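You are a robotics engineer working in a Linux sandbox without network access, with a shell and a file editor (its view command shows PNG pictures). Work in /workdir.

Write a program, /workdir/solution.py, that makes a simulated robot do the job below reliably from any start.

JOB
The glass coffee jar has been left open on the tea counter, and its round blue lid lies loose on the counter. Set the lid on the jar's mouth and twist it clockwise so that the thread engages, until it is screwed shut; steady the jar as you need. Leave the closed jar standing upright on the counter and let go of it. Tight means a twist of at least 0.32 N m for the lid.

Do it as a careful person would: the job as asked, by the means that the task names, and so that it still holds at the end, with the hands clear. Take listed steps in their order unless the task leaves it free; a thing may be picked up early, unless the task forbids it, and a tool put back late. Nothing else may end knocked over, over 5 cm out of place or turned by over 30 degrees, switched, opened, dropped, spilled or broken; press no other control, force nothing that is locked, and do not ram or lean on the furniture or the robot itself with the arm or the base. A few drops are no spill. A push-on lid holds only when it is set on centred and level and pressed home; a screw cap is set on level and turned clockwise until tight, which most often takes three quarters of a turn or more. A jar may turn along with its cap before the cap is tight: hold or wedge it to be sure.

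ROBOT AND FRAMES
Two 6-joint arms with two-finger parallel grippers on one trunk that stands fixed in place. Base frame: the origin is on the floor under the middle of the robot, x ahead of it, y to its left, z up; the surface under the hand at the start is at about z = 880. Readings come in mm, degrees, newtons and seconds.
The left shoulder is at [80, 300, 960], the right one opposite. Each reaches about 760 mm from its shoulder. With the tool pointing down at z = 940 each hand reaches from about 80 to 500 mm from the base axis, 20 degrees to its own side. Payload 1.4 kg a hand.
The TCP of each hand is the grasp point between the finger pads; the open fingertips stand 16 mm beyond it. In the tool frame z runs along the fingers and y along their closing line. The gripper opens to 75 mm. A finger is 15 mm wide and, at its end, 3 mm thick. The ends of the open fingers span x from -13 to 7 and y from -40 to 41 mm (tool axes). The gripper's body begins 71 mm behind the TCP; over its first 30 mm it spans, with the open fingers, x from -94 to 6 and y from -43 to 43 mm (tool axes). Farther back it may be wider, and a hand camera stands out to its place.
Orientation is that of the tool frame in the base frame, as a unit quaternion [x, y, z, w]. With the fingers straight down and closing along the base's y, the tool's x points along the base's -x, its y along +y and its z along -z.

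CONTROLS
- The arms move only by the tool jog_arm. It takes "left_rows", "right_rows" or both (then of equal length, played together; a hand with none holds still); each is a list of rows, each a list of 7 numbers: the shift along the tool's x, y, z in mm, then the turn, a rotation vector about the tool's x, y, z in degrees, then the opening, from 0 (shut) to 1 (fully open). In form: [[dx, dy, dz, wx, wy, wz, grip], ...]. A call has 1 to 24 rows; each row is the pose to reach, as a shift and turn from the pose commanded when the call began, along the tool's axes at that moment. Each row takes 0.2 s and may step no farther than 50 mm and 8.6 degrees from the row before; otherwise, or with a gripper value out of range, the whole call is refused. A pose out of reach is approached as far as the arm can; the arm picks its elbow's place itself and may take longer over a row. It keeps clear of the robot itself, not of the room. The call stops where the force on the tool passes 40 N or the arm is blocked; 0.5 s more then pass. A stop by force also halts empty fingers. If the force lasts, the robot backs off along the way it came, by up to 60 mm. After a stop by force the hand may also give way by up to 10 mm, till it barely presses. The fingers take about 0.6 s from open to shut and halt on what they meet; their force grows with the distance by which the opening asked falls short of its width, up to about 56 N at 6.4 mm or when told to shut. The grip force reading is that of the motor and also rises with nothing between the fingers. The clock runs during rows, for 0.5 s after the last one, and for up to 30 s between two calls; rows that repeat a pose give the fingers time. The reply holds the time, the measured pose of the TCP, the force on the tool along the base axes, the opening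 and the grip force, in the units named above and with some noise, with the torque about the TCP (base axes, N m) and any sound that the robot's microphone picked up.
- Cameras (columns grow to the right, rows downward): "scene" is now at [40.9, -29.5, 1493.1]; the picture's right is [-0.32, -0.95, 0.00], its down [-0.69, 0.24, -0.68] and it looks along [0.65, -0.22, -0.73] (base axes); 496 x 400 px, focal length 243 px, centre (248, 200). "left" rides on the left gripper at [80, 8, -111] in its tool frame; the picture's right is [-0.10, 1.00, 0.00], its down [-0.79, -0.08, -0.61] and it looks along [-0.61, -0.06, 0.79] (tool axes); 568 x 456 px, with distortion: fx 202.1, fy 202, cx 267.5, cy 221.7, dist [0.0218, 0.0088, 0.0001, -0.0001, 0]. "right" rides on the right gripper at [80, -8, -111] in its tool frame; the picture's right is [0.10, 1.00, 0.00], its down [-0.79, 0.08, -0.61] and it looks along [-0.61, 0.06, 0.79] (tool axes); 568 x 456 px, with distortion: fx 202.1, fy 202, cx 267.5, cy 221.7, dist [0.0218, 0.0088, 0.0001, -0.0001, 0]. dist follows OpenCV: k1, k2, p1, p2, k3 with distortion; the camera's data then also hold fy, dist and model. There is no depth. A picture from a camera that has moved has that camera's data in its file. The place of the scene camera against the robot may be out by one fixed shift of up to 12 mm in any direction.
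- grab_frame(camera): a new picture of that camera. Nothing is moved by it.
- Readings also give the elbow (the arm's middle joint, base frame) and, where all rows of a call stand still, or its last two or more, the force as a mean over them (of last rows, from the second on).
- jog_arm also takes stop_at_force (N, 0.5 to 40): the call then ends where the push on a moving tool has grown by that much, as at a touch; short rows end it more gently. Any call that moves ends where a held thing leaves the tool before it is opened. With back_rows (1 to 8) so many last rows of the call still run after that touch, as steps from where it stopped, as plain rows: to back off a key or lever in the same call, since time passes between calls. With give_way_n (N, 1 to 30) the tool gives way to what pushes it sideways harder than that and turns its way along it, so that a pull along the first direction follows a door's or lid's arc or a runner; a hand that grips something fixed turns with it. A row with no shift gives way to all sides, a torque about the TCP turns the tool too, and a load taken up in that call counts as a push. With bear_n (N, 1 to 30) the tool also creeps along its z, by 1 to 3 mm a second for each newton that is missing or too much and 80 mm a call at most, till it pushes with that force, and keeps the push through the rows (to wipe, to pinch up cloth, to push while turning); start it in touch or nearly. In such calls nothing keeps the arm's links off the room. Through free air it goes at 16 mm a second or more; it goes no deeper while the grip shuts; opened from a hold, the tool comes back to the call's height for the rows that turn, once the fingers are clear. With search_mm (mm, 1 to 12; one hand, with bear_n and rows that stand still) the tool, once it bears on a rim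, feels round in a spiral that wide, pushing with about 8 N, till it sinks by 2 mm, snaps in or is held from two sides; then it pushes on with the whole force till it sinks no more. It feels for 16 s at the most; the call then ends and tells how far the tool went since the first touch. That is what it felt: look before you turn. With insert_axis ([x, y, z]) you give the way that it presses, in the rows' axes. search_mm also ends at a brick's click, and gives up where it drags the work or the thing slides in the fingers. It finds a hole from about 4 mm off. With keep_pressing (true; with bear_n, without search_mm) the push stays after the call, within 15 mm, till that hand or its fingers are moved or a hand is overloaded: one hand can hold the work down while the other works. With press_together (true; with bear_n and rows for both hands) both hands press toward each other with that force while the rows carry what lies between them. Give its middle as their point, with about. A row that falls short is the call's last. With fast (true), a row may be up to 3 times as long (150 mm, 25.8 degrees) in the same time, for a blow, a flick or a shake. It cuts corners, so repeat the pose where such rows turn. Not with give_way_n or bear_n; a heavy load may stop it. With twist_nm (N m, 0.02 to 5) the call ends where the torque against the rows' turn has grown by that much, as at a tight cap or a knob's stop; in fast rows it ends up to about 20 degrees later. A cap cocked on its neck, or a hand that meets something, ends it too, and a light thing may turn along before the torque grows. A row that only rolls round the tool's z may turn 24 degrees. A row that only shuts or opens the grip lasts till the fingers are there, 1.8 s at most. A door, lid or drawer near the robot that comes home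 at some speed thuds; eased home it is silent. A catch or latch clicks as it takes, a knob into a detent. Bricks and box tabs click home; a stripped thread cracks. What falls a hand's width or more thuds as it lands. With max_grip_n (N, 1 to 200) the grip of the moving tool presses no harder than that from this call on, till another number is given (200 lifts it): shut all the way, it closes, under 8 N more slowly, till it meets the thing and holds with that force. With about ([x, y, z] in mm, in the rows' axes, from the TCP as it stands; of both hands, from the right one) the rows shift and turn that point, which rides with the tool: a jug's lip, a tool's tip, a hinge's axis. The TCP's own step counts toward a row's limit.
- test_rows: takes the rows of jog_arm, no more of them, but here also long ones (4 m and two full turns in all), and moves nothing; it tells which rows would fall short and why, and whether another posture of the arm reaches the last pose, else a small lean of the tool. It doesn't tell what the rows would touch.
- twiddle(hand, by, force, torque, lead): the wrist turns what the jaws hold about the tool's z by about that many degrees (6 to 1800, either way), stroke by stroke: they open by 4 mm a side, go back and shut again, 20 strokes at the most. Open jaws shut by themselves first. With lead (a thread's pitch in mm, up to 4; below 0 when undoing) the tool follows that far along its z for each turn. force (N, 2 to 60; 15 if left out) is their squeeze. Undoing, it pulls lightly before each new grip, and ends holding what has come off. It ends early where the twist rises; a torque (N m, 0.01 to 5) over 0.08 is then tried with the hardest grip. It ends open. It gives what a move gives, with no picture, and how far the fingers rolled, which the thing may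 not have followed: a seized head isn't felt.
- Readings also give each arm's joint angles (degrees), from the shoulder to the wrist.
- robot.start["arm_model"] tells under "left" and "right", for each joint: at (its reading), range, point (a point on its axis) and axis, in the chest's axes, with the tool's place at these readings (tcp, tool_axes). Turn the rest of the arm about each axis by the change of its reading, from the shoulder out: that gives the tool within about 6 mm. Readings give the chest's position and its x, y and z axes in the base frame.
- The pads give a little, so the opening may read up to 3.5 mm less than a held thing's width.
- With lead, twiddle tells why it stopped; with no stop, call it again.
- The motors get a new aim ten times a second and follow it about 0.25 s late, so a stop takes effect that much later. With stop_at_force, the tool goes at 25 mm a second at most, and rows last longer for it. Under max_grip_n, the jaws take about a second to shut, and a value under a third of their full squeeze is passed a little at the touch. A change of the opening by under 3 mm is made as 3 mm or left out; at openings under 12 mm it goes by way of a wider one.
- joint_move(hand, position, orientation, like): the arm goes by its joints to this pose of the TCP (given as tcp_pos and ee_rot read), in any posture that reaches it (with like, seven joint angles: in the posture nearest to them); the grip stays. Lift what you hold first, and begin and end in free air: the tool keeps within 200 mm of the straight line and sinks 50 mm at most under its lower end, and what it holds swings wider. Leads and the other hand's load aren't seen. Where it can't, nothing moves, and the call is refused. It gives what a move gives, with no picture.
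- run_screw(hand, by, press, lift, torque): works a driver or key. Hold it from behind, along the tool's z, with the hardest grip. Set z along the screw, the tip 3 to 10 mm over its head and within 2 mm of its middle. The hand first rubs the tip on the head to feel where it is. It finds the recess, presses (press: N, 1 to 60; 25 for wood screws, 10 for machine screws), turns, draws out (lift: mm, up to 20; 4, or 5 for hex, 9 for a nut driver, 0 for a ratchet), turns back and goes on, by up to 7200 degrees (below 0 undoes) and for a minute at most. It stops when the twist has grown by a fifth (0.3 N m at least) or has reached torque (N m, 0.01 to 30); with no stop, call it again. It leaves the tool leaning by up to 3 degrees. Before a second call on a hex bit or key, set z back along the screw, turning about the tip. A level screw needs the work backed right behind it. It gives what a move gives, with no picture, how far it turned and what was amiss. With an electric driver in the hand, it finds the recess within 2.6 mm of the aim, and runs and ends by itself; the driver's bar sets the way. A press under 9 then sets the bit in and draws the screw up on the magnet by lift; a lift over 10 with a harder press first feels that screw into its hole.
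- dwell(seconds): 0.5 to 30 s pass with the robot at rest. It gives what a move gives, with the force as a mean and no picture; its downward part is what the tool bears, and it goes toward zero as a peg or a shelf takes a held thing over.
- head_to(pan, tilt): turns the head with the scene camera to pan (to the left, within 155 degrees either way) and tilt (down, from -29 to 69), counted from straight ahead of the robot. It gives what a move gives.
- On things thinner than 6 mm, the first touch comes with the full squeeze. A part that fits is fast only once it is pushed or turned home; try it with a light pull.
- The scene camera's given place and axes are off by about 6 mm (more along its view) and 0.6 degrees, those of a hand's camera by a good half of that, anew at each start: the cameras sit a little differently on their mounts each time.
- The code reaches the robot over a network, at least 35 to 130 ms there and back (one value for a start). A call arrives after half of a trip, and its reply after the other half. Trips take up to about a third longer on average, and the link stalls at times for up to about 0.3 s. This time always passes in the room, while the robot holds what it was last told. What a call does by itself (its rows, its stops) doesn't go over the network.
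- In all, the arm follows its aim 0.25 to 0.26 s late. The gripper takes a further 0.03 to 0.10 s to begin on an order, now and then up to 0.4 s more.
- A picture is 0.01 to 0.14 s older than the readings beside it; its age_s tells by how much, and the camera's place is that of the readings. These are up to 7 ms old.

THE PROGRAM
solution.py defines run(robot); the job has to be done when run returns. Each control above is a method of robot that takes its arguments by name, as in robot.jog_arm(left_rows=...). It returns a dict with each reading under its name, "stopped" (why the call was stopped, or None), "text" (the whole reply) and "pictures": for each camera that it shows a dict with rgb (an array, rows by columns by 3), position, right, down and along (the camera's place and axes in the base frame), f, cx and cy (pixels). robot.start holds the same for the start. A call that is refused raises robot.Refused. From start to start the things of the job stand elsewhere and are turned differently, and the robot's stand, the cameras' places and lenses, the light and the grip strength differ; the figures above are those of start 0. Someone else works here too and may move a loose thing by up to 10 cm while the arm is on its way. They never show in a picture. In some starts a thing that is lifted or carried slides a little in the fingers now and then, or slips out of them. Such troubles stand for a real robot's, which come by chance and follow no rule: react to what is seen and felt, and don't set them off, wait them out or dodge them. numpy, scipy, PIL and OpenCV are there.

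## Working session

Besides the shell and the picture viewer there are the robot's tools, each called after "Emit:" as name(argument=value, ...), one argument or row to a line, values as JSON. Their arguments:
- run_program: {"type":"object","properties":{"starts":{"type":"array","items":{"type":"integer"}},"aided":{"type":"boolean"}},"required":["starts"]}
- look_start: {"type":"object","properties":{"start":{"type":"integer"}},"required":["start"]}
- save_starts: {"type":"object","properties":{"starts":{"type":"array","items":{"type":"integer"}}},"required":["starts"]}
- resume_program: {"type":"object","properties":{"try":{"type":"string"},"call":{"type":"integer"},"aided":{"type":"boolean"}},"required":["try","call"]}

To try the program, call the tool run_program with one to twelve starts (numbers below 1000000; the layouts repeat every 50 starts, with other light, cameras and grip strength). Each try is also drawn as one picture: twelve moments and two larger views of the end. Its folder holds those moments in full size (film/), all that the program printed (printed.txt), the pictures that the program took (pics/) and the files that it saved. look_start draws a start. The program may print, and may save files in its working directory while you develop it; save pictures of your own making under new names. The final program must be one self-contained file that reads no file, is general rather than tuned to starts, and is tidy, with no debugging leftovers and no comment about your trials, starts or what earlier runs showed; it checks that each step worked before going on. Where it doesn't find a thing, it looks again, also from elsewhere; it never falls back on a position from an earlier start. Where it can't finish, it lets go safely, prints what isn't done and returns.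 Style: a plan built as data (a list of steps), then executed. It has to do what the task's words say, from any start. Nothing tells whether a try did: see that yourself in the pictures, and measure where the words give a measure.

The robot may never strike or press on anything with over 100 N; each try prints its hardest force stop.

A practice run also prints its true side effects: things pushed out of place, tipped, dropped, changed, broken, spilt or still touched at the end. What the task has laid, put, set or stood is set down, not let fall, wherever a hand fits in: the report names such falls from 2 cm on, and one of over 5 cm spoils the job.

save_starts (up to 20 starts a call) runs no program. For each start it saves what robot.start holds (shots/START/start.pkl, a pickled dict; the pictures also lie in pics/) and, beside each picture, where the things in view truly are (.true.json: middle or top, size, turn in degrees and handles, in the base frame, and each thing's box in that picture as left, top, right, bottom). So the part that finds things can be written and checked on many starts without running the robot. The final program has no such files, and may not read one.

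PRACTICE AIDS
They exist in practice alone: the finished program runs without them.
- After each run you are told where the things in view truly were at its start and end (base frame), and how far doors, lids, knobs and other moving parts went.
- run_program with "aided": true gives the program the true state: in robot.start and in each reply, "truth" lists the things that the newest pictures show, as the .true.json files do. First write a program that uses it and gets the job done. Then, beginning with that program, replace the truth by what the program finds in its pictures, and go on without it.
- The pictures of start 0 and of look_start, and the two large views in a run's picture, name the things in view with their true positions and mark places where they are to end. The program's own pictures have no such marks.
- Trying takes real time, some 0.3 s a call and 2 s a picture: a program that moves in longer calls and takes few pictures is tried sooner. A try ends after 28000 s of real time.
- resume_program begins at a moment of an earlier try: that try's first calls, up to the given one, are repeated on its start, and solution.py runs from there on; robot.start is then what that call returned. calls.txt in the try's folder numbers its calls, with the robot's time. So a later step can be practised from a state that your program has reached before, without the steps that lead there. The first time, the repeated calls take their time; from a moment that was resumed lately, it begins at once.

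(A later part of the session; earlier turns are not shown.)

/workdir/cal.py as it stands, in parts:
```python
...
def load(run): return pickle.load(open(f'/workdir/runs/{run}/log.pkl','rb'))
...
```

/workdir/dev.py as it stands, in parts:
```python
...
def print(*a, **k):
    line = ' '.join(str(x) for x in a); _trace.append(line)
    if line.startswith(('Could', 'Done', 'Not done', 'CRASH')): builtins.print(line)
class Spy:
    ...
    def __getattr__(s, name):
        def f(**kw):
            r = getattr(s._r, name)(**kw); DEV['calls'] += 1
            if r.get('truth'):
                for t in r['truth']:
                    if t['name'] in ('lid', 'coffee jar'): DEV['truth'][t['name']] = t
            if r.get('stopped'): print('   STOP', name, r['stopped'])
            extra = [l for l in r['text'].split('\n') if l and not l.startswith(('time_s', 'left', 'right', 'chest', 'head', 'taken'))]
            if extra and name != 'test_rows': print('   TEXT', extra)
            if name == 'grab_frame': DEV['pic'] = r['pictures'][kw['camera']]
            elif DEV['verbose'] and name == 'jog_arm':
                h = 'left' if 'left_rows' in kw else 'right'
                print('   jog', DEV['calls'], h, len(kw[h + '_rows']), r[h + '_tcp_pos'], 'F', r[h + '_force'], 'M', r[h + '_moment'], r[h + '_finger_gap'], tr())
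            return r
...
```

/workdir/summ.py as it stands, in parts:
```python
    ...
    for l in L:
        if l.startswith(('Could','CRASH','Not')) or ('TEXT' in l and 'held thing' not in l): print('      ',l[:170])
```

Emit:
run_program(
  starts=[16,17,18,19,20,21,22,23,24,25,26,27],
  aided=true,
)

```text
start 16: the program ran to its end; ended at 193 s after 126 calls; force stops 0; side effects: none; picture: runs/022_start16/film.png
truly, at the start (base frame, mm): coffee jar middle [504.0, -66.0, 961.0], turned -161.0 degrees; lid middle [576.0, 55.0, 893.0], turned 0.0 degrees; tea counter drawer 1 middle [673.0, -125.0, 710.0], slid to 0.0 (shut 0.0, open 391.0); kettle switch middle [706.0, 538.0, 918.0], turned to 0.0 degrees (shut 0.0, open 14.0); microwave door middle [449.0, -690.0, 1021.0], turned to 0.0 degrees (shut 0.0, open 100.0)
truly, at the end (base frame, mm): coffee jar middle [540.0, 43.0, 961.0], turned -154.0 degrees; lid middle [540.0, 43.0, 1034.0], turned 86.0 degrees; microwave door middle [449.0, -690.0, 1021.0], turned to 0.0 degrees (shut 0.0, open 100.0)
truly, parts that move: tea counter drawer 1 slides from 0 (shut) to 391 (open) mm: 0 at the start, 0 to 0 on the way, 0 at the end; kettle switch turns from 0 (shut) to 14 (open) degrees: 0 at the start, 0 to 0 on the way, 0 at the end; microwave door turns from 0 (shut) to 100 (open) degrees: 0 at the start, 0 to 0 on the way, 0 at the end; tea counter drawer 2 slides from 0 (shut) to 391 (open) mm: -0 at the start, -0 to -0 on the way, -0 at the end
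Done: the lid is screwed tight and the jar stands on the counter.

start 17: the program ran to its end; ended at 199 s after 137 calls; force stops 0; side effects: coffee jar was pushed out of place; picture: runs/022_start17/film.png
truly, at the start (base frame, mm): coffee jar middle [574.0, -222.0, 961.0], turned -68.0 degrees; lid middle [618.0, 84.0, 893.0], turned 4.0 degrees; microwave door middle [538.0, -667.0, 1021.0], turned to 0.0 degrees (shut 0.0, open 100.0); kettle switch middle [717.0, 575.0, 918.0], turned to 0.0 degrees (shut 0.0, open 14.0); tea counter drawer 1 middle [726.0, -89.0, 710.0], slid to 0.0 (shut 0.0, open 391.0)
truly, at the end (base frame, mm): coffee jar middle [568.0, 116.0, 961.0], turned -39.0 degrees; lid middle [568.0, 116.0, 1034.0], turned 91.0 degrees; microwave door middle [538.0, -667.0, 1021.0], turned to 0.0 degrees (shut 0.0, open 100.0)
truly, parts that move: microwave door turns from 0 (shut) to 100 (open) degrees: 0 at the start, 0 to 0 on the way, 0 at the end; kettle switch turns from 0 (shut) to 14 (open) degrees: 0 at the start, 0 to 0 on the way, 0 at the end; tea counter drawer 1 slides from 0 (shut) to 391 (open) mm: 0 at the start, 0 to 0 on the way, 0 at the end; tea counter drawer 2 slides from 0 (shut) to 391 (open) mm: -0 at the start, -0 to -0 on the way, -0 at the end; kettle lid turns from 0 (shut) to 82 (open) degrees: -0 at the start, -0 to -0 on the way, -0 at the end
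Done: the lid is screwed tight and the jar stands on the counter.

start 18: the program ran to its end; ended at 181 s after 125 calls; force stops 0; side effects: none; picture: runs/022_start18/film.png
truly, at the start (base frame, mm): coffee jar middle [538.0, -126.0, 961.0], turned 134.0 degrees; lid middle [582.0, 51.0, 893.0], turned 1.0 degrees; tea counter drawer 1 middle [679.0, -129.0, 710.0], slid to 0.0 (shut 0.0, open 391.0); kettle switch middle [711.0, 534.0, 918.0], turned to 0.0 degrees (shut 0.0, open 14.0); microwave door middle [456.0, -694.0, 1021.0], turned to 0.0 degrees (shut 0.0, open 100.0)
truly, at the end (base frame, mm): coffee jar middle [536.0, 67.0, 961.0], turned 152.0 degrees; lid middle [536.0, 67.0, 1034.0], turned 83.0 degrees; microwave door middle [456.0, -694.0, 1021.0], turned to 0.0 degrees (shut 0.0, open 100.0)
truly, parts that move: tea counter drawer 1 slides from 0 (shut) to 391 (open) mm: 0 at the start, 0 to 0 on the way, 0 at the end; kettle switch turns from 0 (shut) to 14 (open) degrees: 0 at the start, 0 to 0 on the way, 0 at the end; microwave door turns from 0 (shut) to 100 (open) degrees: 0 at the start, 0 to 0 on the way, 0 at the end; tea counter drawer 2 slides from 0 (shut) to 391 (open) mm: -0 at the start, -0 to -0 on the way, -0 at the end; kettle lid turns from 0 (shut) to 82 (open) degrees: -0 at the start, -0 to -0 on the way, -0 at the end
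Done: the lid is screwed tight and the jar stands on the counter.

start 19: the program ran to its end; ended at 180 s after 138 calls; force stops 0; side effects: coffee jar broken; spilled 157 ml or g; something was spilt; picture: runs/022_start19/film.png
truly, at the start (base frame, mm): coffee jar middle [573.0, -142.0, 961.0], turned 150.0 degrees; lid middle [597.0, 126.0, 893.0], turned 5.0 degrees; microwave door middle [527.0, -626.0, 1021.0], turned to 0.0 degrees (shut 0.0, open 100.0); kettle switch middle [691.0, 618.0, 918.0], turned to 0.0 degrees (shut 0.0, open 14.0); tea counter drawer 1 middle [707.0, -45.0, 710.0], slid to 0.0 (shut 0.0, open 391.0)
truly, at the end (base frame, mm): coffee jar middle [139464.0, 17047.0, -59930.0], turned 179.0 degrees; lid middle [587.0, 313.0, 893.0], turned 23.0 degrees; microwave door middle [527.0, -626.0, 1021.0], turned to 0.0 degrees (shut 0.0, open 100.0)
truly, parts that move: microwave door turns from 0 (shut) to 100 (open) degrees: 0 at the start, 0 to 0 on the way, 0 at the end; kettle switch turns from 0 (shut) to 14 (open) degrees: 0 at the start, 0 to 0 on the way, 0 at the end; tea counter drawer 1 slides from 0 (shut) to 391 (open) mm: 0 at the start, 0 to 0 on the way, -0 at the end; tea counter drawer 2 slides from 0 (shut) to 391 (open) mm: -0 at the start, -0 to -0 on the way, -0 at the end
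Could not stand the jar between the hands: stopped in row 16 (right hand): the held thing left the tool; the commanded pose is now the measured one.
Could not find the jar and the lid: no jar is seen standing on the counter.
Could not find the jar and the lid: no jar is seen standing on the counter.
Could not find the jar and the lid: no jar is seen standing on the counter.
Could not find the jar and the lid: no jar is seen standing on the counter.
Could not find the jar and the lid: no jar is seen standing on the counter.
Could not find the jar and the lid: no jar is seen standing on the counter.
Could not find the jar and the lid: no jar is seen standing on the counter.
Not done: the lid is not screwed tight.

start 20: the program ran to its end; ended at 179 s after 126 calls; force stops 0; side effects: none; picture: runs/022_start20/film.png
truly, at the start (base frame, mm): coffee jar middle [576.0, 17.0, 961.0], turned -33.0 degrees; lid middle [597.0, 151.0, 893.0], turned 7.0 degrees; microwave door middle [553.0, -603.0, 1021.0], turned to 0.0 degrees (shut 0.0, open 100.0); microwave turntable middle [718.0, -592.0, 928.0], turned to 0.0 degrees (shut 0.0, open 90.0); kettle switch middle [674.0, 646.0, 918.0], turned to 0.0 degrees (shut 0.0, open 14.0)
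truly, at the end (base frame, mm): coffee jar middle [560.0, 107.0, 961.0], turned -26.0 degrees; lid middle [560.0, 107.0, 1034.0], turned 94.0 degrees; microwave door middle [553.0, -603.0, 1021.0], turned to 0.0 degrees (shut 0.0, open 100.0)
truly, parts that move: microwave door turns from 0 (shut) to 100 (open) degrees: 0 at the start, 0 to 0 on the way, 0 at the end; microwave turntable turns from 0 (shut) to 90 (open) degrees: 0 at the start, 0 to 0 on the way, 0 at the end; kettle switch turns from 0 (shut) to 14 (open) degrees: 0 at the start, 0 to 0 on the way, 0 at the end; tea counter drawer 1 slides from 0 (shut) to 391 (open) mm: 0 at the start, 0 to 0 on the way, 0 at the end; tea counter drawer 2 slides from 0 (shut) to 391 (open) mm: -0 at the start, -0 to -0 on the way, -0 at the end
Done: the lid is screwed tight and the jar stands on the counter.

start 21: the program ran to its end; ended at 617 s after 420 calls; force stops 1, the hardest at 204 N; side effects: none; picture: runs/022_start21/film.png
truly, at the start (base frame, mm): coffee jar middle [573.0, -95.0, 961.0], turned -157.0 degrees; lid middle [648.0, 9.0, 893.0], turned -6.0 degrees; tea counter drawer 1 middle [723.0, -180.0, 710.0], slid to 0.0 (shut 0.0, open 391.0); microwave door middle [434.0, -715.0, 1021.0], turned to 0.0 degrees (shut 0.0, open 100.0)
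truly, at the end (base frame, mm): coffee jar middle [609.0, 10.0, 961.0], turned -170.0 degrees; lid middle [609.0, 10.0, 1034.0], turned 71.0 degrees; microwave door middle [434.0, -715.0, 1021.0], turned to 0.0 degrees (shut 0.0, open 100.0)
truly, parts that move: tea counter drawer 1 slides from 0 (shut) to 391 (open) mm: 0 at the start, 0 to 0 on the way, 0 at the end; microwave door turns from 0 (shut) to 100 (open) degrees: 0 at the start, 0 to 0 on the way, 0 at the end; tea counter drawer 2 slides from 0 (shut) to 391 (open) mm: -0 at the start, -0 to -0 on the way, -0 at the end; kettle switch turns from 0 (shut) to 14 (open) degrees: 0 at the start, 0 to 0 on the way, 0 at the end
Could not move the jar away from the lid: stopped in row 1 (right hand): the held thing left the tool; the commanded pose is now the measured one.
Could not screw the lid tight: the left hand has no proper hold, at an opening of 70.2 mm.
Could not take hold of the lid on the jar: stopped in row 1 (left hand): the force on the tool passed its limit at 204 N (the readings are from after the stop); the commanded pose is now the measured one.
Could not take the jar by its neck: the right hand has no proper hold, at an opening of 0.0 mm.
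Could not take hold of the lid on the jar: it is not where it was seen before.
Done: the lid is screwed tight and the jar stands on the counter.

start 22: the program ran to its end; ended at 188 s after 126 calls; force stops 0; side effects: none; picture: runs/022_start22/film.png
truly, at the start (base frame, mm): coffee jar middle [499.0, -17.0, 961.0], turned 43.0 degrees; lid middle [571.0, 95.0, 893.0], turned -2.0 degrees; microwave door middle [408.0, -642.0, 1021.0], turned to 0.0 degrees (shut 0.0, open 100.0); tea counter drawer 1 middle [659.0, -89.0, 710.0], slid to 0.0 (shut 0.0, open 391.0); kettle switch middle [725.0, 572.0, 918.0], turned to 0.0 degrees (shut 0.0, open 14.0)
truly, at the end (base frame, mm): coffee jar middle [529.0, 43.0, 961.0], turned 46.0 degrees; microwave door middle [408.0, -642.0, 1021.0], turned to 0.0 degrees (shut 0.0, open 100.0); lid middle [529.0, 43.0, 1034.0], turned 84.0 degrees; microwave turntable middle [573.0, -658.0, 928.0], turned to 0.0 degrees (shut 0.0, open 90.0)
truly, parts that move: microwave door turns from 0 (shut) to 100 (open) degrees: 0 at the start, 0 to 0 on the way, 0 at the end; tea counter drawer 1 slides from 0 (shut) to 391 (open) mm: 0 at the start, 0 to 0 on the way, 0 at the end; kettle switch turns from 0 (shut) to 14 (open) degrees: 0 at the start, 0 to 0 on the way, 0 at the end; tea counter drawer 2 slides from 0 (shut) to 391 (open) mm: -0 at the start, -0 to -0 on the way, -0 at the end; microwave turntable turns from 0 (shut) to 90 (open) degrees: 0 at the start, 0 to 0 on the way, 0 at the end
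Done: the lid is screwed tight and the jar stands on the counter.

start 23: the program ran to its end; ended at 188 s after 126 calls; force stops 0; side effects: none; picture: runs/022_start23/film.png
truly, at the start (base frame, mm): coffee jar middle [563.0, -51.0, 961.0], turned -59.0 degrees; lid middle [611.0, 150.0, 893.0], turned 3.0 degrees; microwave door middle [511.0, -599.0, 1021.0], turned to 0.0 degrees (shut 0.0, open 100.0)
truly, at the end (base frame, mm): coffee jar middle [566.0, 107.0, 961.0], turned -46.0 degrees; microwave door middle [511.0, -599.0, 1021.0], turned to 0.0 degrees (shut 0.0, open 100.0); lid middle [566.0, 107.0, 1033.0], turned 83.0 degrees; microwave turntable middle [677.0, -601.0, 928.0], turned to 0.0 degrees (shut 0.0, open 90.0)
truly, parts that move: microwave door turns from 0 (shut) to 100 (open) degrees: 0 at the start, 0 to 0 on the way, 0 at the end; tea counter drawer 1 slides from 0 (shut) to 391 (open) mm: 0 at the start, 0 to 0 on the way, 0 at the end; tea counter drawer 2 slides from 0 (shut) to 391 (open) mm: -0 at the start, -0 to -0 on the way, -0 at the end; kettle switch turns from 0 (shut) to 14 (open) degrees: 0 at the start, 0 to 0 on the way, 0 at the end; microwave turntable turns from 0 (shut) to 90 (open) degrees: 0 at the start, 0 to 0 on the way, 0 at the end
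Done: the lid is screwed tight and the jar stands on the counter.

start 24: the program ran to its end; ended at 184 s after 127 calls; force stops 0; side effects: none; picture: runs/022_start24/film.png
truly, at the start (base frame, mm): coffee jar middle [568.0, 31.0, 961.0], turned -130.0 degrees; lid middle [588.0, 149.0, 893.0], turned 6.0 degrees; microwave door middle [539.0, -604.0, 1021.0], turned to 0.0 degrees (shut 0.0, open 100.0); kettle switch middle [668.0, 644.0, 918.0], turned to 0.0 degrees (shut 0.0, open 14.0); tea counter drawer 1 middle [703.0, -19.0, 710.0], slid to 0.0 (shut 0.0, open 391.0)
truly, at the end (base frame, mm): coffee jar middle [550.0, 109.0, 961.0], turned -118.0 degrees; lid middle [550.0, 109.0, 1033.0], turned 90.0 degrees; microwave door middle [539.0, -604.0, 1021.0], turned to 0.0 degrees (shut 0.0, open 100.0)
truly, parts that move: microwave door turns from 0 (shut) to 100 (open) degrees: 0 at the start, 0 to 0 on the way, 0 at the end; kettle switch turns from 0 (shut) to 14 (open) degrees: 0 at the start, 0 to 0 on the way, 0 at the end; tea counter drawer 1 slides from 0 (shut) to 391 (open) mm: 0 at the start, 0 to 0 on the way, 0 at the end; tea counter drawer 2 slides from 0 (shut) to 391 (open) mm: -0 at the start, -0 to -0 on the way, -0 at the end
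Done: the lid is screwed tight and the jar stands on the counter.

start 25: the program ran to its end; ended at 184 s after 123 calls; force stops 0; side effects: none; picture: runs/022_start25/film.png
truly, at the start (base frame, mm): coffee jar middle [534.0, -153.0, 961.0], turned -38.0 degrees; lid middle [592.0, 67.0, 893.0], turned 2.0 degrees; tea counter drawer 1 middle [693.0, -110.0, 710.0], slid to 0.0 (shut 0.0, open 391.0); kettle switch middle [711.0, 554.0, 918.0], turned to 0.0 degrees (shut 0.0, open 14.0); microwave door middle [483.0, -680.0, 1021.0], turned to 0.0 degrees (shut 0.0, open 100.0)
truly, at the end (base frame, mm): coffee jar middle [555.0, 58.0, 961.0], turned -21.0 degrees; lid middle [555.0, 58.0, 1034.0], turned 92.0 degrees; microwave door middle [483.0, -680.0, 1021.0], turned to 0.0 degrees (shut 0.0, open 100.0)
truly, parts that move: tea counter drawer 1 slides from 0 (shut) to 391 (open) mm: 0 at the start, 0 to 0 on the way, 0 at the end; kettle switch turns from 0 (shut) to 14 (open) degrees: 0 at the start, 0 to 0 on the way, 0 at the end; microwave door turns from 0 (shut) to 100 (open) degrees: 0 at the start, 0 to 0 on the way, 0 at the end; tea counter drawer 2 slides from 0 (shut) to 391 (open) mm: -0 at the start, -0 to -0 on the way, -0 at the end
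Done: the lid is screwed tight and the jar stands on the counter.

start 26: the program ran to its end; ended at 185 s after 125 calls; force stops 0; side effects: none; picture: runs/022_start26/film.png
truly, at the start (base frame, mm): coffee jar middle [578.0, -157.0, 961.0], turned 65.0 degrees; lid middle [615.0, 36.0, 893.0], turned 0.0 degrees; tea counter drawer 1 middle [711.0, -143.0, 710.0], slid to 0.0 (shut 0.0, open 391.0); kettle switch middle [745.0, 520.0, 918.0], turned to 0.0 degrees (shut 0.0, open 14.0); microwave door middle [487.0, -708.0, 1021.0], turned to 0.0 degrees (shut 0.0, open 100.0)
truly, at the end (base frame, mm): coffee jar middle [570.0, 82.0, 961.0], turned 86.0 degrees; lid middle [570.0, 82.0, 1033.0], turned 91.0 degrees; microwave door middle [487.0, -708.0, 1021.0], turned to 0.0 degrees (shut 0.0, open 100.0)
truly, parts that move: tea counter drawer 1 slides from 0 (shut) to 391 (open) mm: 0 at the start, 0 to 0 on the way, 0 at the end; kettle switch turns from 0 (shut) to 14 (open) degrees: 0 at the start, 0 to 0 on the way, 0 at the end; microwave door turns from 0 (shut) to 100 (open) degrees: 0 at the start, 0 to 0 on the way, 0 at the end; tea counter drawer 2 slides from 0 (shut) to 391 (open) mm: -0 at the start, -0 to -0 on the way, -0 at the end; kettle lid turns from 0 (shut) to 82 (open) degrees: -0 at the start, -0 to -0 on the way, -0 at the end
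Done: the lid is screwed tight and the jar stands on the counter.

start 27: the program ran to its end; ended at 212 s after 142 calls; force stops 0; side effects: none; picture: runs/022_start27/film.png
truly, at the start (base frame, mm): coffee jar middle [540.0, -92.0, 961.0], turned -12.0 degrees; tea counter drawer 1 middle [653.0, -173.0, 710.0], slid to 0.0 (shut 0.0, open 391.0); lid middle [568.0, 12.0, 893.0], turned -3.0 degrees; kettle switch middle [730.0, 486.0, 918.0], turned to 0.0 degrees (shut 0.0, open 14.0); microwave door middle [393.0, -723.0, 1021.0], turned to 0.0 degrees (shut 0.0, open 100.0)
truly, at the end (base frame, mm): coffee jar middle [530.0, 44.0, 961.0], turned -2.0 degrees; lid middle [530.0, 44.0, 1034.0], turned 78.0 degrees; microwave door middle [393.0, -723.0, 1021.0], turned to 0.0 degrees (shut 0.0, open 100.0)
truly, parts that move: tea counter drawer 1 slides from 0 (shut) to 391 (open) mm: 0 at the start, 0 to 0 on the way, 0 at the end; kettle switch turns from 0 (shut) to 14 (open) degrees: 0 at the start, 0 to 0 on the way, 0 at the end; microwave door turns from 0 (shut) to 100 (open) degrees: 0 at the start, 0 to 0 on the way, 0 at the end; tea counter drawer 2 slides from 0 (shut) to 391 (open) mm: -0 at the start, -0 to -0 on the way, -0 at the end
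Done: the lid is screwed tight and the jar stands on the counter.
```

```bash
cd /workdir && python3 summ.py 022 | cut -c1-190 && grep -n "STEP bring_jar" -A 16 runs/022_start19/trace.txt | cut -c1-220
```

```text
022_start16 OK t191 waist 73.8 pushed 1 looks 3 hooks 1 gapend 73.8 Tmax 0.59 seatz 1039 turned 272 (max 273) tilt 1 q tnJ 0.60 tlL 0.96 twJ 0.48 slL 0.74 slJ 0.26
022_start17 OK t197 waist 73.9 pushed 1 looks 6 hooks 1 gapend 73.7 Tmax 0.56 seatz 1041 turned 272 (max 272) tilt 1 q tnJ 0.57 tlL 1.00 twJ 0.43 slL 1.00 slJ 0.23
022_start18 OK t180 waist 73.2 pushed 1 looks 4 hooks 1 gapend 73.0 Tmax 0.59 seatz 1039 turned 275 (max 275) tilt 1 q tnJ 0.51 tlL 0.94 twJ 0.38 slL 0.90 slJ 0.26
022_start19 FAIL t180 looks 0 hooks 0 q tnJ 0.61 tlL 0.92
       Could not stand the jar between the hands: stopped in row 16 (right hand): the held thing left the tool; the commanded pose is now the measured one.
          TEXT ['heard: crash']
       Could not find the jar and the lid: no jar is seen standing on the counter.
       Could not find the jar and the lid: no jar is seen standing on the counter.
       Could not find the jar and the lid: no jar is seen standing on the counter.
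       Could not find the jar and the lid: no jar is seen standing on the counter.
       Could not find the jar and the lid: no jar is seen standing on the counter.
       Could not find the jar and the lid: no jar is seen standing on the counter.
       Could not find the jar and the lid: no jar is seen standing on the counter.
       Not done: the lid is not screwed tight.
022_start20 OK t178 waist 74.2 pushed 4 looks 3 hooks 1 gapend 74.2 Tmax 0.56 seatz 1037 turned 268 (max 268) tilt 1 q tnJ 0.66 tlL 0.88 twJ 0.43 slL 0.92 slJ 0.36
022_start21 OK t615 waist 74.4 pushed 2 looks 30 hooks 5 gapend 74.1 Tmax 0.59 seatz 1037 turned 262 (max 262) tilt 1 q tnJ 0.35 tlL 0.94 twJ 0.35 slL 0.92 slJ 0.21 tcL 0.34
       Could not move the jar away from the lid: stopped in row 1 (right hand): the held thing left the tool; the commanded pose is now the measured one.
       Could not screw the lid tight: the left hand has no proper hold, at an opening of 70.2 mm.
          TEXT ['stops so far: 1, the hardest at 204 N', 'stopped in row 1 (left hand): the force on the tool passed its limit at 204 N (the readings are from after the stop); t
       Could not take hold of the lid on the jar: stopped in row 1 (left hand): the force on the tool passed its limit at 204 N (the readings are from after the stop); the comma
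          TEXT ['stops so far: 1, the hardest at 204 N']
          TEXT ['stops so far: 1, the hardest at 204 N']
          TEXT ['stops so far: 1, the hardest at 204 N']
          TEXT ['stops so far: 1, the hardest at 204 N']
          TEXT ['stops so far: 1, the hardest at 204 N']
          TEXT ['stops so far: 1, the hardest at 204 N']
          TEXT ['stops so far: 1, the hardest at 204 N']
          TEXT ['stops so far: 1, the hardest at 204 N']
          TEXT ['stops so far: 1, the hardest at 204 N']
          TEXT ['stops so far: 1, the hardest at 204 N']
          TEXT ['stops so far: 1, the hardest at 204 N']
          TEXT ['stops so far: 1, the hardest at 204 N']
          TEXT ['stops so far: 1, the hardest at 204 N']
          TEXT ['stops so far: 1, the hardest at 204 N']
          TEXT ['stops so far: 1, the hardest at 204 N']
       Could not take the jar by its neck: the right hand has no proper hold, at an opening of 0.0 mm.
          TEXT ['stops so far: 1, the hardest at 204 N']
          TEXT ['stops so far: 1, the hardest at 204 N']
          TEXT ['stops so far: 1, the hardest at 204 N']
          TEXT ['stops so far: 1, the hardest at 204 N']
          TEXT ['stops so far: 1, the hardest at 204 N']
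          TEXT ['stops so far: 1, the hardest at 204 N']
          TEXT ['stops so far: 1, the hardest at 204 N']
          TEXT ['stops so far: 1, the hardest at 204 N']
          TEXT ['stops so far: 1, the hardest at 204 N']
          TEXT ['stops so far: 1, the hardest at 204 N']
          TEXT ['stops so far: 1, the hardest at 204 N']
          TEXT ['stops so far: 1, the hardest at 204 N']
          TEXT ['stops so far: 1, the hardest at 204 N']
          TEXT ['stops so far: 1, the hardest at 204 N']
          TEXT ['stops so far: 1, the hardest at 204 N']
          TEXT ['stops so far: 1, the hardest at 204 N']
          TEXT ['stops so far: 1, the hardest at 204 N']
          TEXT ['stops so far: 1, the hardest at 204 N']
          TEXT ['stops so far: 1, the hardest at 204 N']
          TEXT ['stops so far: 1, the hardest at 204 N']
          TEXT ['stops so far: 1, the hardest at 204 N']
          TEXT ['stops so far: 1, the hardest at 204 N']
          TEXT ['stops so far: 1, the hardest at 204 N']
          TEXT ['stops so far: 1, the hardest at 204 N']
          TEXT ['stops so far: 1, the hardest at 204 N']
          TEXT ['stops so far: 1, the hardest at 204 N']
          TEXT ['stops so far: 1, the hardest at 204 N']
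          TEXT ['stops so far: 1, the hardest at 204 N']
          TEXT ['stops so far: 1, the hardest at 204 N']
          TEXT ['stops so far: 1, the hardest at 204 N']
          TEXT ['stops so far: 1, the hardest at 204 N']
          TEXT ['stops so far: 1, the hardest at 204 N']
          TEXT ['stops so far: 1, the hardest at 204 N']
          TEXT ['stops so far: 1, the hardest at 204 N']
          TEXT ['stops so far: 1, the hardest at 204 N']
          TEXT ['stops so far: 1, the hardest at 204 N']
          TEXT ['stops so far: 1, the hardest at 204 N']
          TEXT ['stops so far: 1, the hardest at 204 N']
       Could not take hold of the lid on the jar: it is not where it was seen before.
          TEXT ['stops so far: 1, the hardest at 204 N']
          TEXT ['stops so far: 1, the hardest at 204 N']
          TEXT ['stops so far: 1, the hardest at 204 N']
          TEXT ['stops so far: 1, the hardest at 204 N']
          TEXT ['stops so far: 1, the hardest at 204 N']
          TEXT ['stops so far: 1, the hardest at 204 N']
          TEXT ['stops so far: 1, the hardest at 204 N']
          TEXT ['stops so far: 1, the hardest at 204 N']
          TEXT ['stops so far: 1, the hardest at 204 N']
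          TEXT ['stops so far: 1, the hardest at 204 N']
          TEXT ['stops so far: 1, the hardest at 204 N']
          TEXT ['stops so far: 1, the hardest at 204 N']
          TEXT ['stops so far: 1, the hardest at 204 N']
          TEXT ['stops so far: 1, the hardest at 204 N']
          TEXT ['stops so far: 1, the hardest at 204 N']
          TEXT ['stops so far: 1, the hardest at 204 N']
          TEXT ['stops so far: 1, the hardest at 204 N']
          TEXT ['stops so far: 1, the hardest at 204 N']
          TEXT ['stops so far: 1, the hardest at 204 N']
          TEXT ['stops so far: 1, the hardest at 204 N']
          TEXT ['stops so far: 1, the hardest at 204 N']
          TEXT ['stops so far: 1, the hardest at 204 N']
          TEXT ['stops so far: 1, the hardest at 204 N']
          TEXT ['stops so far: 1, the hardest at 204 N']
          TEXT ['stops so far: 1, the hardest at 204 N']
          TEXT ['stops so far: 1, the hardest at 204 N']
          TEXT ['stops so far: 1, the hardest at 204 N']
          TEXT ['stops so far: 1, the hardest at 204 N']
          TEXT ['stops so far: 1, the hardest at 204 N']
          TEXT ['stops so far: 1, the hardest at 204 N']
          TEXT ['stops so far: 1, the hardest at 204 N']
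          TEXT ['stops so far: 1, the hardest at 204 N']
          TEXT ['stops so far: 1, the hardest at 204 N']
          TEXT ['stops so far: 1, the hardest at 204 N']
          TEXT ['stops so far: 1, the hardest at 204 N']
          TEXT ['stops so far: 1, the hardest at 204 N']
          TEXT ['stops so far: 1, the hardest at 204 N']
          TEXT ['stops so far: 1, the hardest at 204 N']
          TEXT ['stops so far: 1, the hardest at 204 N']
          TEXT ['stops so far: 1, the hardest at 204 N']
          TEXT ['stops so far: 1, the hardest at 204 N']
          TEXT ['stops so far: 1, the hardest at 204 N']
          TEXT ['stops so far: 1, the hardest at 204 N']
          TEXT ['stops so far: 1, the hardest at 204 N']
          TEXT ['stops so far: 1, the hardest at 204 N']
          TEXT ['stops so far: 1, the hardest at 204 N']
          TEXT ['stops so far: 1, the hardest at 204 N']
          TEXT ['stops so far: 1, the hardest at 204 N']
          TEXT ['stops so far: 1, the hardest at 204 N']
          TEXT ['stops so far: 1, the hardest at 204 N']
          TEXT ['stops so far: 1, the hardest at 204 N']
          TEXT ['stops so far: 1, the hardest at 204 N']
          TEXT ['stops so far: 1, the hardest at 204 N']
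          TEXT ['stops so far: 1, the hardest at 204 N']
          TEXT ['stops so far: 1, the hardest at 204 N']
          TEXT ['stops so far: 1, the hardest at 204 N']
          TEXT ['stops so far: 1, the hardest at 204 N']
          TEXT ['stops so far: 1, the hardest at 204 N']
          TEXT ['stops so far: 1, the hardest at 204 N']
          TEXT ['stops so far: 1, the hardest at 204 N']
          TEXT ['stops so far: 1, the hardest at 204 N']
          TEXT ['stops so far: 1, the hardest at 204 N']
          TEXT ['stops so far: 1, the hardest at 204 N']
          TEXT ['stops so far: 1, the hardest at 204 N']
          TEXT ['stops so far: 1, the hardest at 204 N']
          TEXT ['stops so far: 1, the hardest at 204 N']
          TEXT ['stops so far: 1, the hardest at 204 N']
          TEXT ['stops so far: 1, the hardest at 204 N']
          TEXT ['stops so far: 1, the hardest at 204 N']
          TEXT ['stops so far: 1, the hardest at 204 N']
          TEXT ['stops so far: 1, the hardest at 204 N']
          TEXT ['stops so far: 1, the hardest at 204 N']
          TEXT ['stops so far: 1, the hardest at 204 N']
          TEXT ['stops so far: 1, the hardest at 204 N']
          TEXT ['stops so far: 1, the hardest at 204 N']
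          TEXT ['stops so far: 1, the hardest at 204 N']
          TEXT ['stops so far: 1, the hardest at 204 N']
          TEXT ['stops so far: 1, the hardest at 204 N']
          TEXT ['stops so far: 1, the hardest at 204 N']
          TEXT ['stops so far: 1, the hardest at 204 N']
          TEXT ['stops so far: 1, the hardest at 204 N']
          TEXT ['stops so far: 1, the hardest at 204 N']
          TEXT ['stops so far: 1, the hardest at 204 N']
          TEXT ['stops so far: 1, the hardest at 204 N']
          TEXT ['stops so far: 1, the hardest at 204 N']
          TEXT ['stops so far: 1, the hardest at 204 N']
          TEXT ['stops so far: 1, the hardest at 204 N']
          TEXT ['stops so far: 1, the hardest at 204 N']
          TEXT ['stops so far: 1, the hardest at 204 N']
          TEXT ['stops so far: 1, the hardest at 204 N']
          TEXT ['stops so far: 1, the hardest at 204 N']
          TEXT ['stops so far: 1, the hardest at 204 N']
          TEXT ['stops so far: 1, the hardest at 204 N']
          TEXT ['stops so far: 1, the hardest at 204 N']
          TEXT ['stops so far: 1, the hardest at 204 N']
          TEXT ['stops so far: 1, the hardest at 204 N']
          TEXT ['stops so far: 1, the hardest at 204 N']
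          TEXT ['stops so far: 1, the hardest at 204 N']
          TEXT ['stops so far: 1, the hardest at 204 N']
          TEXT ['stops so far: 1, the hardest at 204 N']
          TEXT ['stops so far: 1, the hardest at 204 N']
          TEXT ['stops so far: 1, the hardest at 204 N']
          TEXT ['stops so far: 1, the hardest at 204 N']
          TEXT ['stops so far: 1, the hardest at 204 N']
          TEXT ['stops so far: 1, the hardest at 204 N']
          TEXT ['stops so far: 1, the hardest at 204 N']
          TEXT ['stops so far: 1, the hardest at 204 N']
          TEXT ['stops so far: 1, the hardest at 204 N']
          TEXT ['stops so far: 1, the hardest at 204 N']
          TEXT ['stops so far: 1, the hardest at 204 N']
          TEXT ['stops so far: 1, the hardest at 204 N']
          TEXT ['stops so far: 1, the hardest at 204 N']
          TEXT ['stops so far: 1, the hardest at 204 N']
          TEXT ['stops so far: 1, the hardest at 204 N']
          TEXT ['stops so far: 1, the hardest at 204 N']
          TEXT ['stops so far: 1, the hardest at 204 N']
          TEXT ['stops so far: 1, the hardest at 204 N']
          TEXT ['stops so far: 1, the hardest at 204 N']
          TEXT ['stops so far: 1, the hardest at 204 N']
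          TEXT ['stops so far: 1, the hardest at 204 N']
          TEXT ['stops so far: 1, the hardest at 204 N']
          TEXT ['stops so far: 1, the hardest at 204 N']
          TEXT ['stops so far: 1, the hardest at 204 N']
          TEXT ['stops so far: 1, the hardest at 204 N']
          TEXT ['stops so far: 1, the hardest at 204 N']
          TEXT ['stops so far: 1, the hardest at 204 N']
          TEXT ['stops so far: 1, the hardest at 204 N']
          TEXT ['stops so far: 1, the hardest at 204 N']
          TEXT ['stops so far: 1, the hardest at 204 N']
          TEXT ['stops so far: 1, the hardest at 204 N']
          TEXT ['stops so far: 1, the hardest at 204 N']
          TEXT ['stops so far: 1, the hardest at 204 N']
          TEXT ['stops so far: 1, the hardest at 204 N']
          TEXT ['stops so far: 1, the hardest at 204 N']
          TEXT ['stops so far: 1, the hardest at 204 N']
          TEXT ['stops so far: 1, the hardest at 204 N']
          TEXT ['stops so far: 1, the hardest at 204 N']
          TEXT ['stops so far: 1, the hardest at 204 N']
          TEXT ['stops so far: 1, the hardest at 204 N']
022_start22 OK t186 waist 73.3 pushed 1 looks 3 hooks 1 gapend 73.2 Tmax 0.56 seatz 1038 turned 266 (max 266) tilt 1 q tnJ 0.50 tlL 0.92 twJ 0.43 slL 0.96 slJ 0.33
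022_start23 OK t186 waist 72.8 pushed 1 looks 4 hooks 1 gapend 72.7 Tmax 0.64 seatz 1039 turned 273 (max 273) tilt 1 q tnJ 0.59 tlL 0.94 twJ 0.38 slL 0.86 slJ 0.27
022_start24 OK t182 waist 74.0 pushed 4 looks 3 hooks 1 gapend 74.0 Tmax 1.09 seatz 1037 turned 270 (max 270) tilt 2 q tnJ 0.60 tlL 0.86 twJ 0.50 slL 0.92 slJ 0.35
022_start25 OK t182 waist 72.8 pushed 1 looks 4 hooks 1 gapend 72.4 Tmax 0.58 seatz 1037 turned 266 (max 267) tilt 1 q tnJ 0.60 tlL 0.88 twJ 0.44 slL 0.94 slJ 0.28
022_start26 OK t184 waist 74.2 pushed 0 looks 4 hooks 1 gapend 74.0 Tmax 0.90 seatz 1038 turned 269 (max 270) tilt 1 q tnJ 0.66 tlL 0.84 twJ 0.40 slL 0.72 slJ 0.30
022_start27 OK t210 waist 73.7 pushed 0 looks 6 hooks 1 gapend 73.2 Tmax 0.54 seatz 1041 turned 280 (max 281) tilt 1 q tnJ 0.54 tlL 0.94 twJ 0.48 slL 0.86 slJ 0.31
33:STEP bring_jar
34-   mv 27 r 5 F p-4.5 [ 551.4 -138.5 1045.7] h18 err [ 0.4  0.1 -3.2] 0.5 Mz 0.04 -0.04 g 63.6 57.4 jar [569, -140, 966] y152 t1 lid [584, 313, 903] y23 t1
35-   STOP jog_arm stopped in row 16 (right hand): the held thing left the tool; the commanded pose is now the measured one
36-   TEXT ['stopped in row 16 (right hand): the held thing left the tool; the commanded pose is now the measured one']
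37-Could not stand the jar between the hands: stopped in row 16 (right hand): the held thing left the tool; the commanded pose is now the measured one.
38-STEP let_go
39-   mv 29 l 1 F p0.0 [579.1 306.8 914. ] h1 err [ 1.  -0.4  2. ] 0.2 Mz 0.0 -0.02 g 63.6 0.0 jar [559, 8, 961] y168 t0 lid [586, 312, 907] y23 t1
40-   mv 30 l 5 c p1.0 [579.9 306.5 898.8] h1 err [ 0.8 -0.3 -2.2] 0.0 Mz 0.03 0.03 g 63.6 0.0 jar [559, 8, 961] y168 t0 lid [587, 313, 893] y23 t0
41-   mv 31 l 3 c p0.0 [580.4 307.2 899.2] h1 err [0.5 0.7 0.4] 0.0 Mz 0.01 -0.01 g 63.6 0.0 jar [559, 8, 961] y168 t0 lid [587, 313, 893] y23 t0
42-   mv 32 r 24 c p0.0 [ 550.2   57.2 1048.1] h35 err [ 4.7  0.8 12.1] 2.1 Mz -0.02 -0.02 g 63.6 0.0 jar [559, 8, 961] y168 t0 lid [587, 313, 893] y23 t0
43-   mv 33 r 3 c p0.0 [ 550.4   56.8 1048.5] h35 err [-0.1 -0.4  0.4] 0.0 Mz 0.0 -0.02 g 63.6 0.0 jar [559, 8, 961] y168 t0 lid [587, 313, 893] y23 t0
44-   mv 35 r 9 F p0.0 [ 469.5    4.  1059.4] h36 err [2.2 0.6 8.1] 1.5 Mz -0.01 -0.06 g 63.6 75.0 jar [526, -29, 966] y156 t32 lid [587, 313, 893] y23 t0
45-   TEXT ['heard: crash']
46-   mv 36 r 7 F p0.0 [ 419.5  -31.1 1094.7] h36 err [-1.2 -0.1 -4.7] 0.7 Mz 0.02 0.02 g 63.6 75.0 jar [139464, 17047, -59930] y179 t30 lid [587, 313, 893] y23 t0
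47-   mv 37 r 13 F p0.0 [ 331.3 -329.7 1061. ] h1 err [1.3 0.3 1. ] 0.7 Mz -0.04 -0.09 g 63.6 75.0 jar [139464, 17047, -59930] y179 t30 lid [587, 313, 893] y23 t0
48-   mv 39 l 7 F p0.0 [522.6 304.2 936.2] h1 err [ 2.1 -1.6 -3. ] 0.3 Mz -0.03 -0.02 g 74.6 75.0 jar [139464, 17047, -59930] y179 t30 lid [587, 313, 893] y23 t0
49-   mv 40 l 10 F p0.0 [ 330.2  328.6 1059.9] h0 err [ 0.2 -1.4 -0.1] 0.3 Mz 0.09 0.0 g 74.6 75.0 jar [139464, 17047, -59930] y179 t30 lid [587, 313, 893] y23 t0
```

View /workdir/runs/022_start19/film.png

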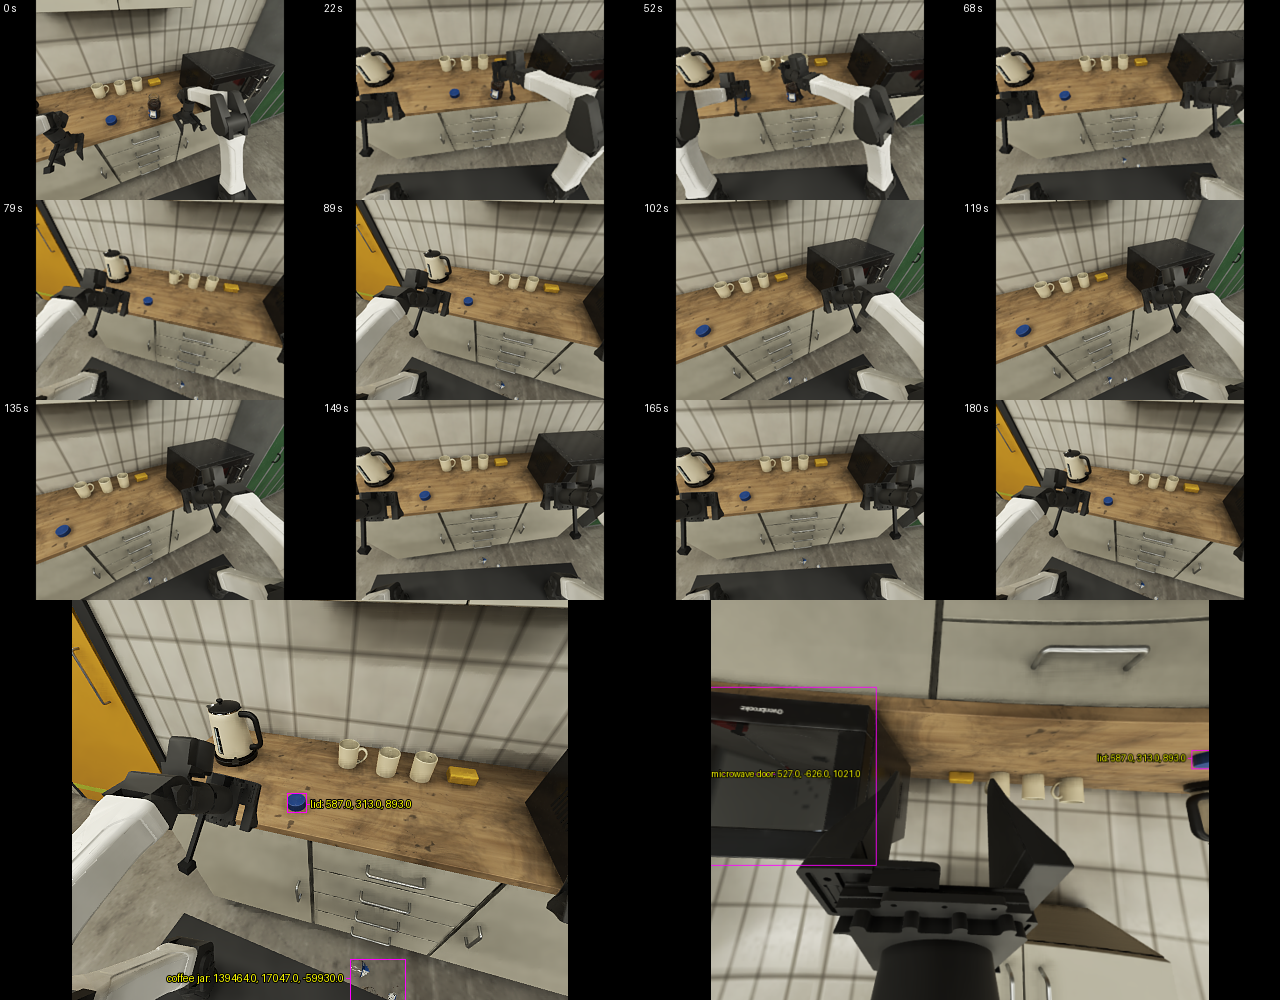

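```bash
cd /workdir && sed -i "s/'head', 'taken'))/'head', 'taken', 'stops so far'))/" dev.py && sed -i "s/and 'held thing' not in l)/and 'held thing' not in l and 'stops so far' not in l)/" summ.py && grep -v "stops so far" runs/022_start21/trace.txt > /tmp/t21.txt; grep -n "STEP\|Could" /tmp/t21.txt | cut -c1-100 | head -40; python3 - <<'E'
import pickle,numpy as np
M=pickle.load(open('runs/022_start19/moves.pkl','rb'))
for m in M:
    if 26<=m['call']<=36: print(m['call'],m['side'],np.round(m['aim'],1),m['rd']['right_tcp_pos'],m['rd']['right_force'],m['rd']['right_finger_gap'],m['rd']['time_s'])
E
```

```text
1:STEP let_go
7:STEP survey
11:STEP take_neck
20:STEP make_room_for_lid
24:Could not move the jar away from the lid: stopped in row 1 (right hand): the held thing left the 
25:STEP let_go
33:STEP survey
37:STEP take_neck
46:STEP make_room_for_lid
54:STEP take_lid
67:STEP bring_jar
74:STEP take_waist
87:STEP seat_lid
215:STEP screw_lid
220:Could not screw the lid tight: the left hand has no proper hold, at an opening of 70.2 mm.
221:STEP let_go
229:STEP survey
233:STEP take_waist
246:STEP take_cap
265:Could not take hold of the lid on the jar: stopped in row 1 (left hand): the force on the tool p
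266:STEP let_go
273:STEP survey
277:STEP take_neck
286:Could not take the jar by its neck: the right hand has no proper hold, at an opening of 0.0 mm.
287:STEP let_go
296:STEP survey
300:STEP take_neck
309:STEP bring_jar
322:STEP take_waist
334:STEP take_cap
338:Could not take hold of the lid on the jar: it is not where it was seen before.
339:STEP let_go
346:STEP survey
350:STEP take_neck
359:STEP bring_jar
371:STEP take_waist
384:STEP take_cap
398:STEP screw_lid
461:STEP let_go
469:STEP inspect
26 left [584.8 313.9 924.9] [566.9, -134.9, 1057.7] [-2.8, -0.7, -0.4] 57.4 36.5
27 right [ 574.3 -132.7 1124. ] [565.5, -134.8, 1065.8] [-1.2, -0.4, -8.8] 57.4 38.2
28 right [ 556.5   60.  1117.3] [556.5, 60.0, 1117.3] [1.3, 1.3, 1.0] 0.0 42.5
29 left [589.6 311.1 928.8] [556.6, 59.9, 1117.2] [0.6, 0.4, 0.4] 0.0 43.3
30 left [581.  311.  894.4] [556.6, 59.9, 1117.2] [0.2, 0.3, -0.6] 0.0 45.0
31 left [585.9 311.2 902.4] [556.6, 59.9, 1117.2] [-0.8, 0.4, 0.1] 0.0 46.2
32 right [ 557.    60.3 1050. ] [559.3, 62.8, 1070.5] [1.4, 1.0, 3.4] 0.0 51.6
33 right [ 558.8   61.7 1058.6] [559.5, 62.4, 1070.9] [-1.3, -1.0, 0.9] 0.0 52.8
34 right [ 558.8   61.7 1058.6] [557.9, 66.4, 1073.8] [-1.1, -0.4, 1.4] 75.0 54.2
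35 right [ 475.3    6.9 1077.4] [477.9, 9.2, 1082.2] [4.0, 3.1, 3.2] 75.0 56.6
36 right [ 425.6  -27.5 1116.3] [428.0, -25.7, 1117.4] [3.2, 2.3, 0.9] 75.0 58.6
```

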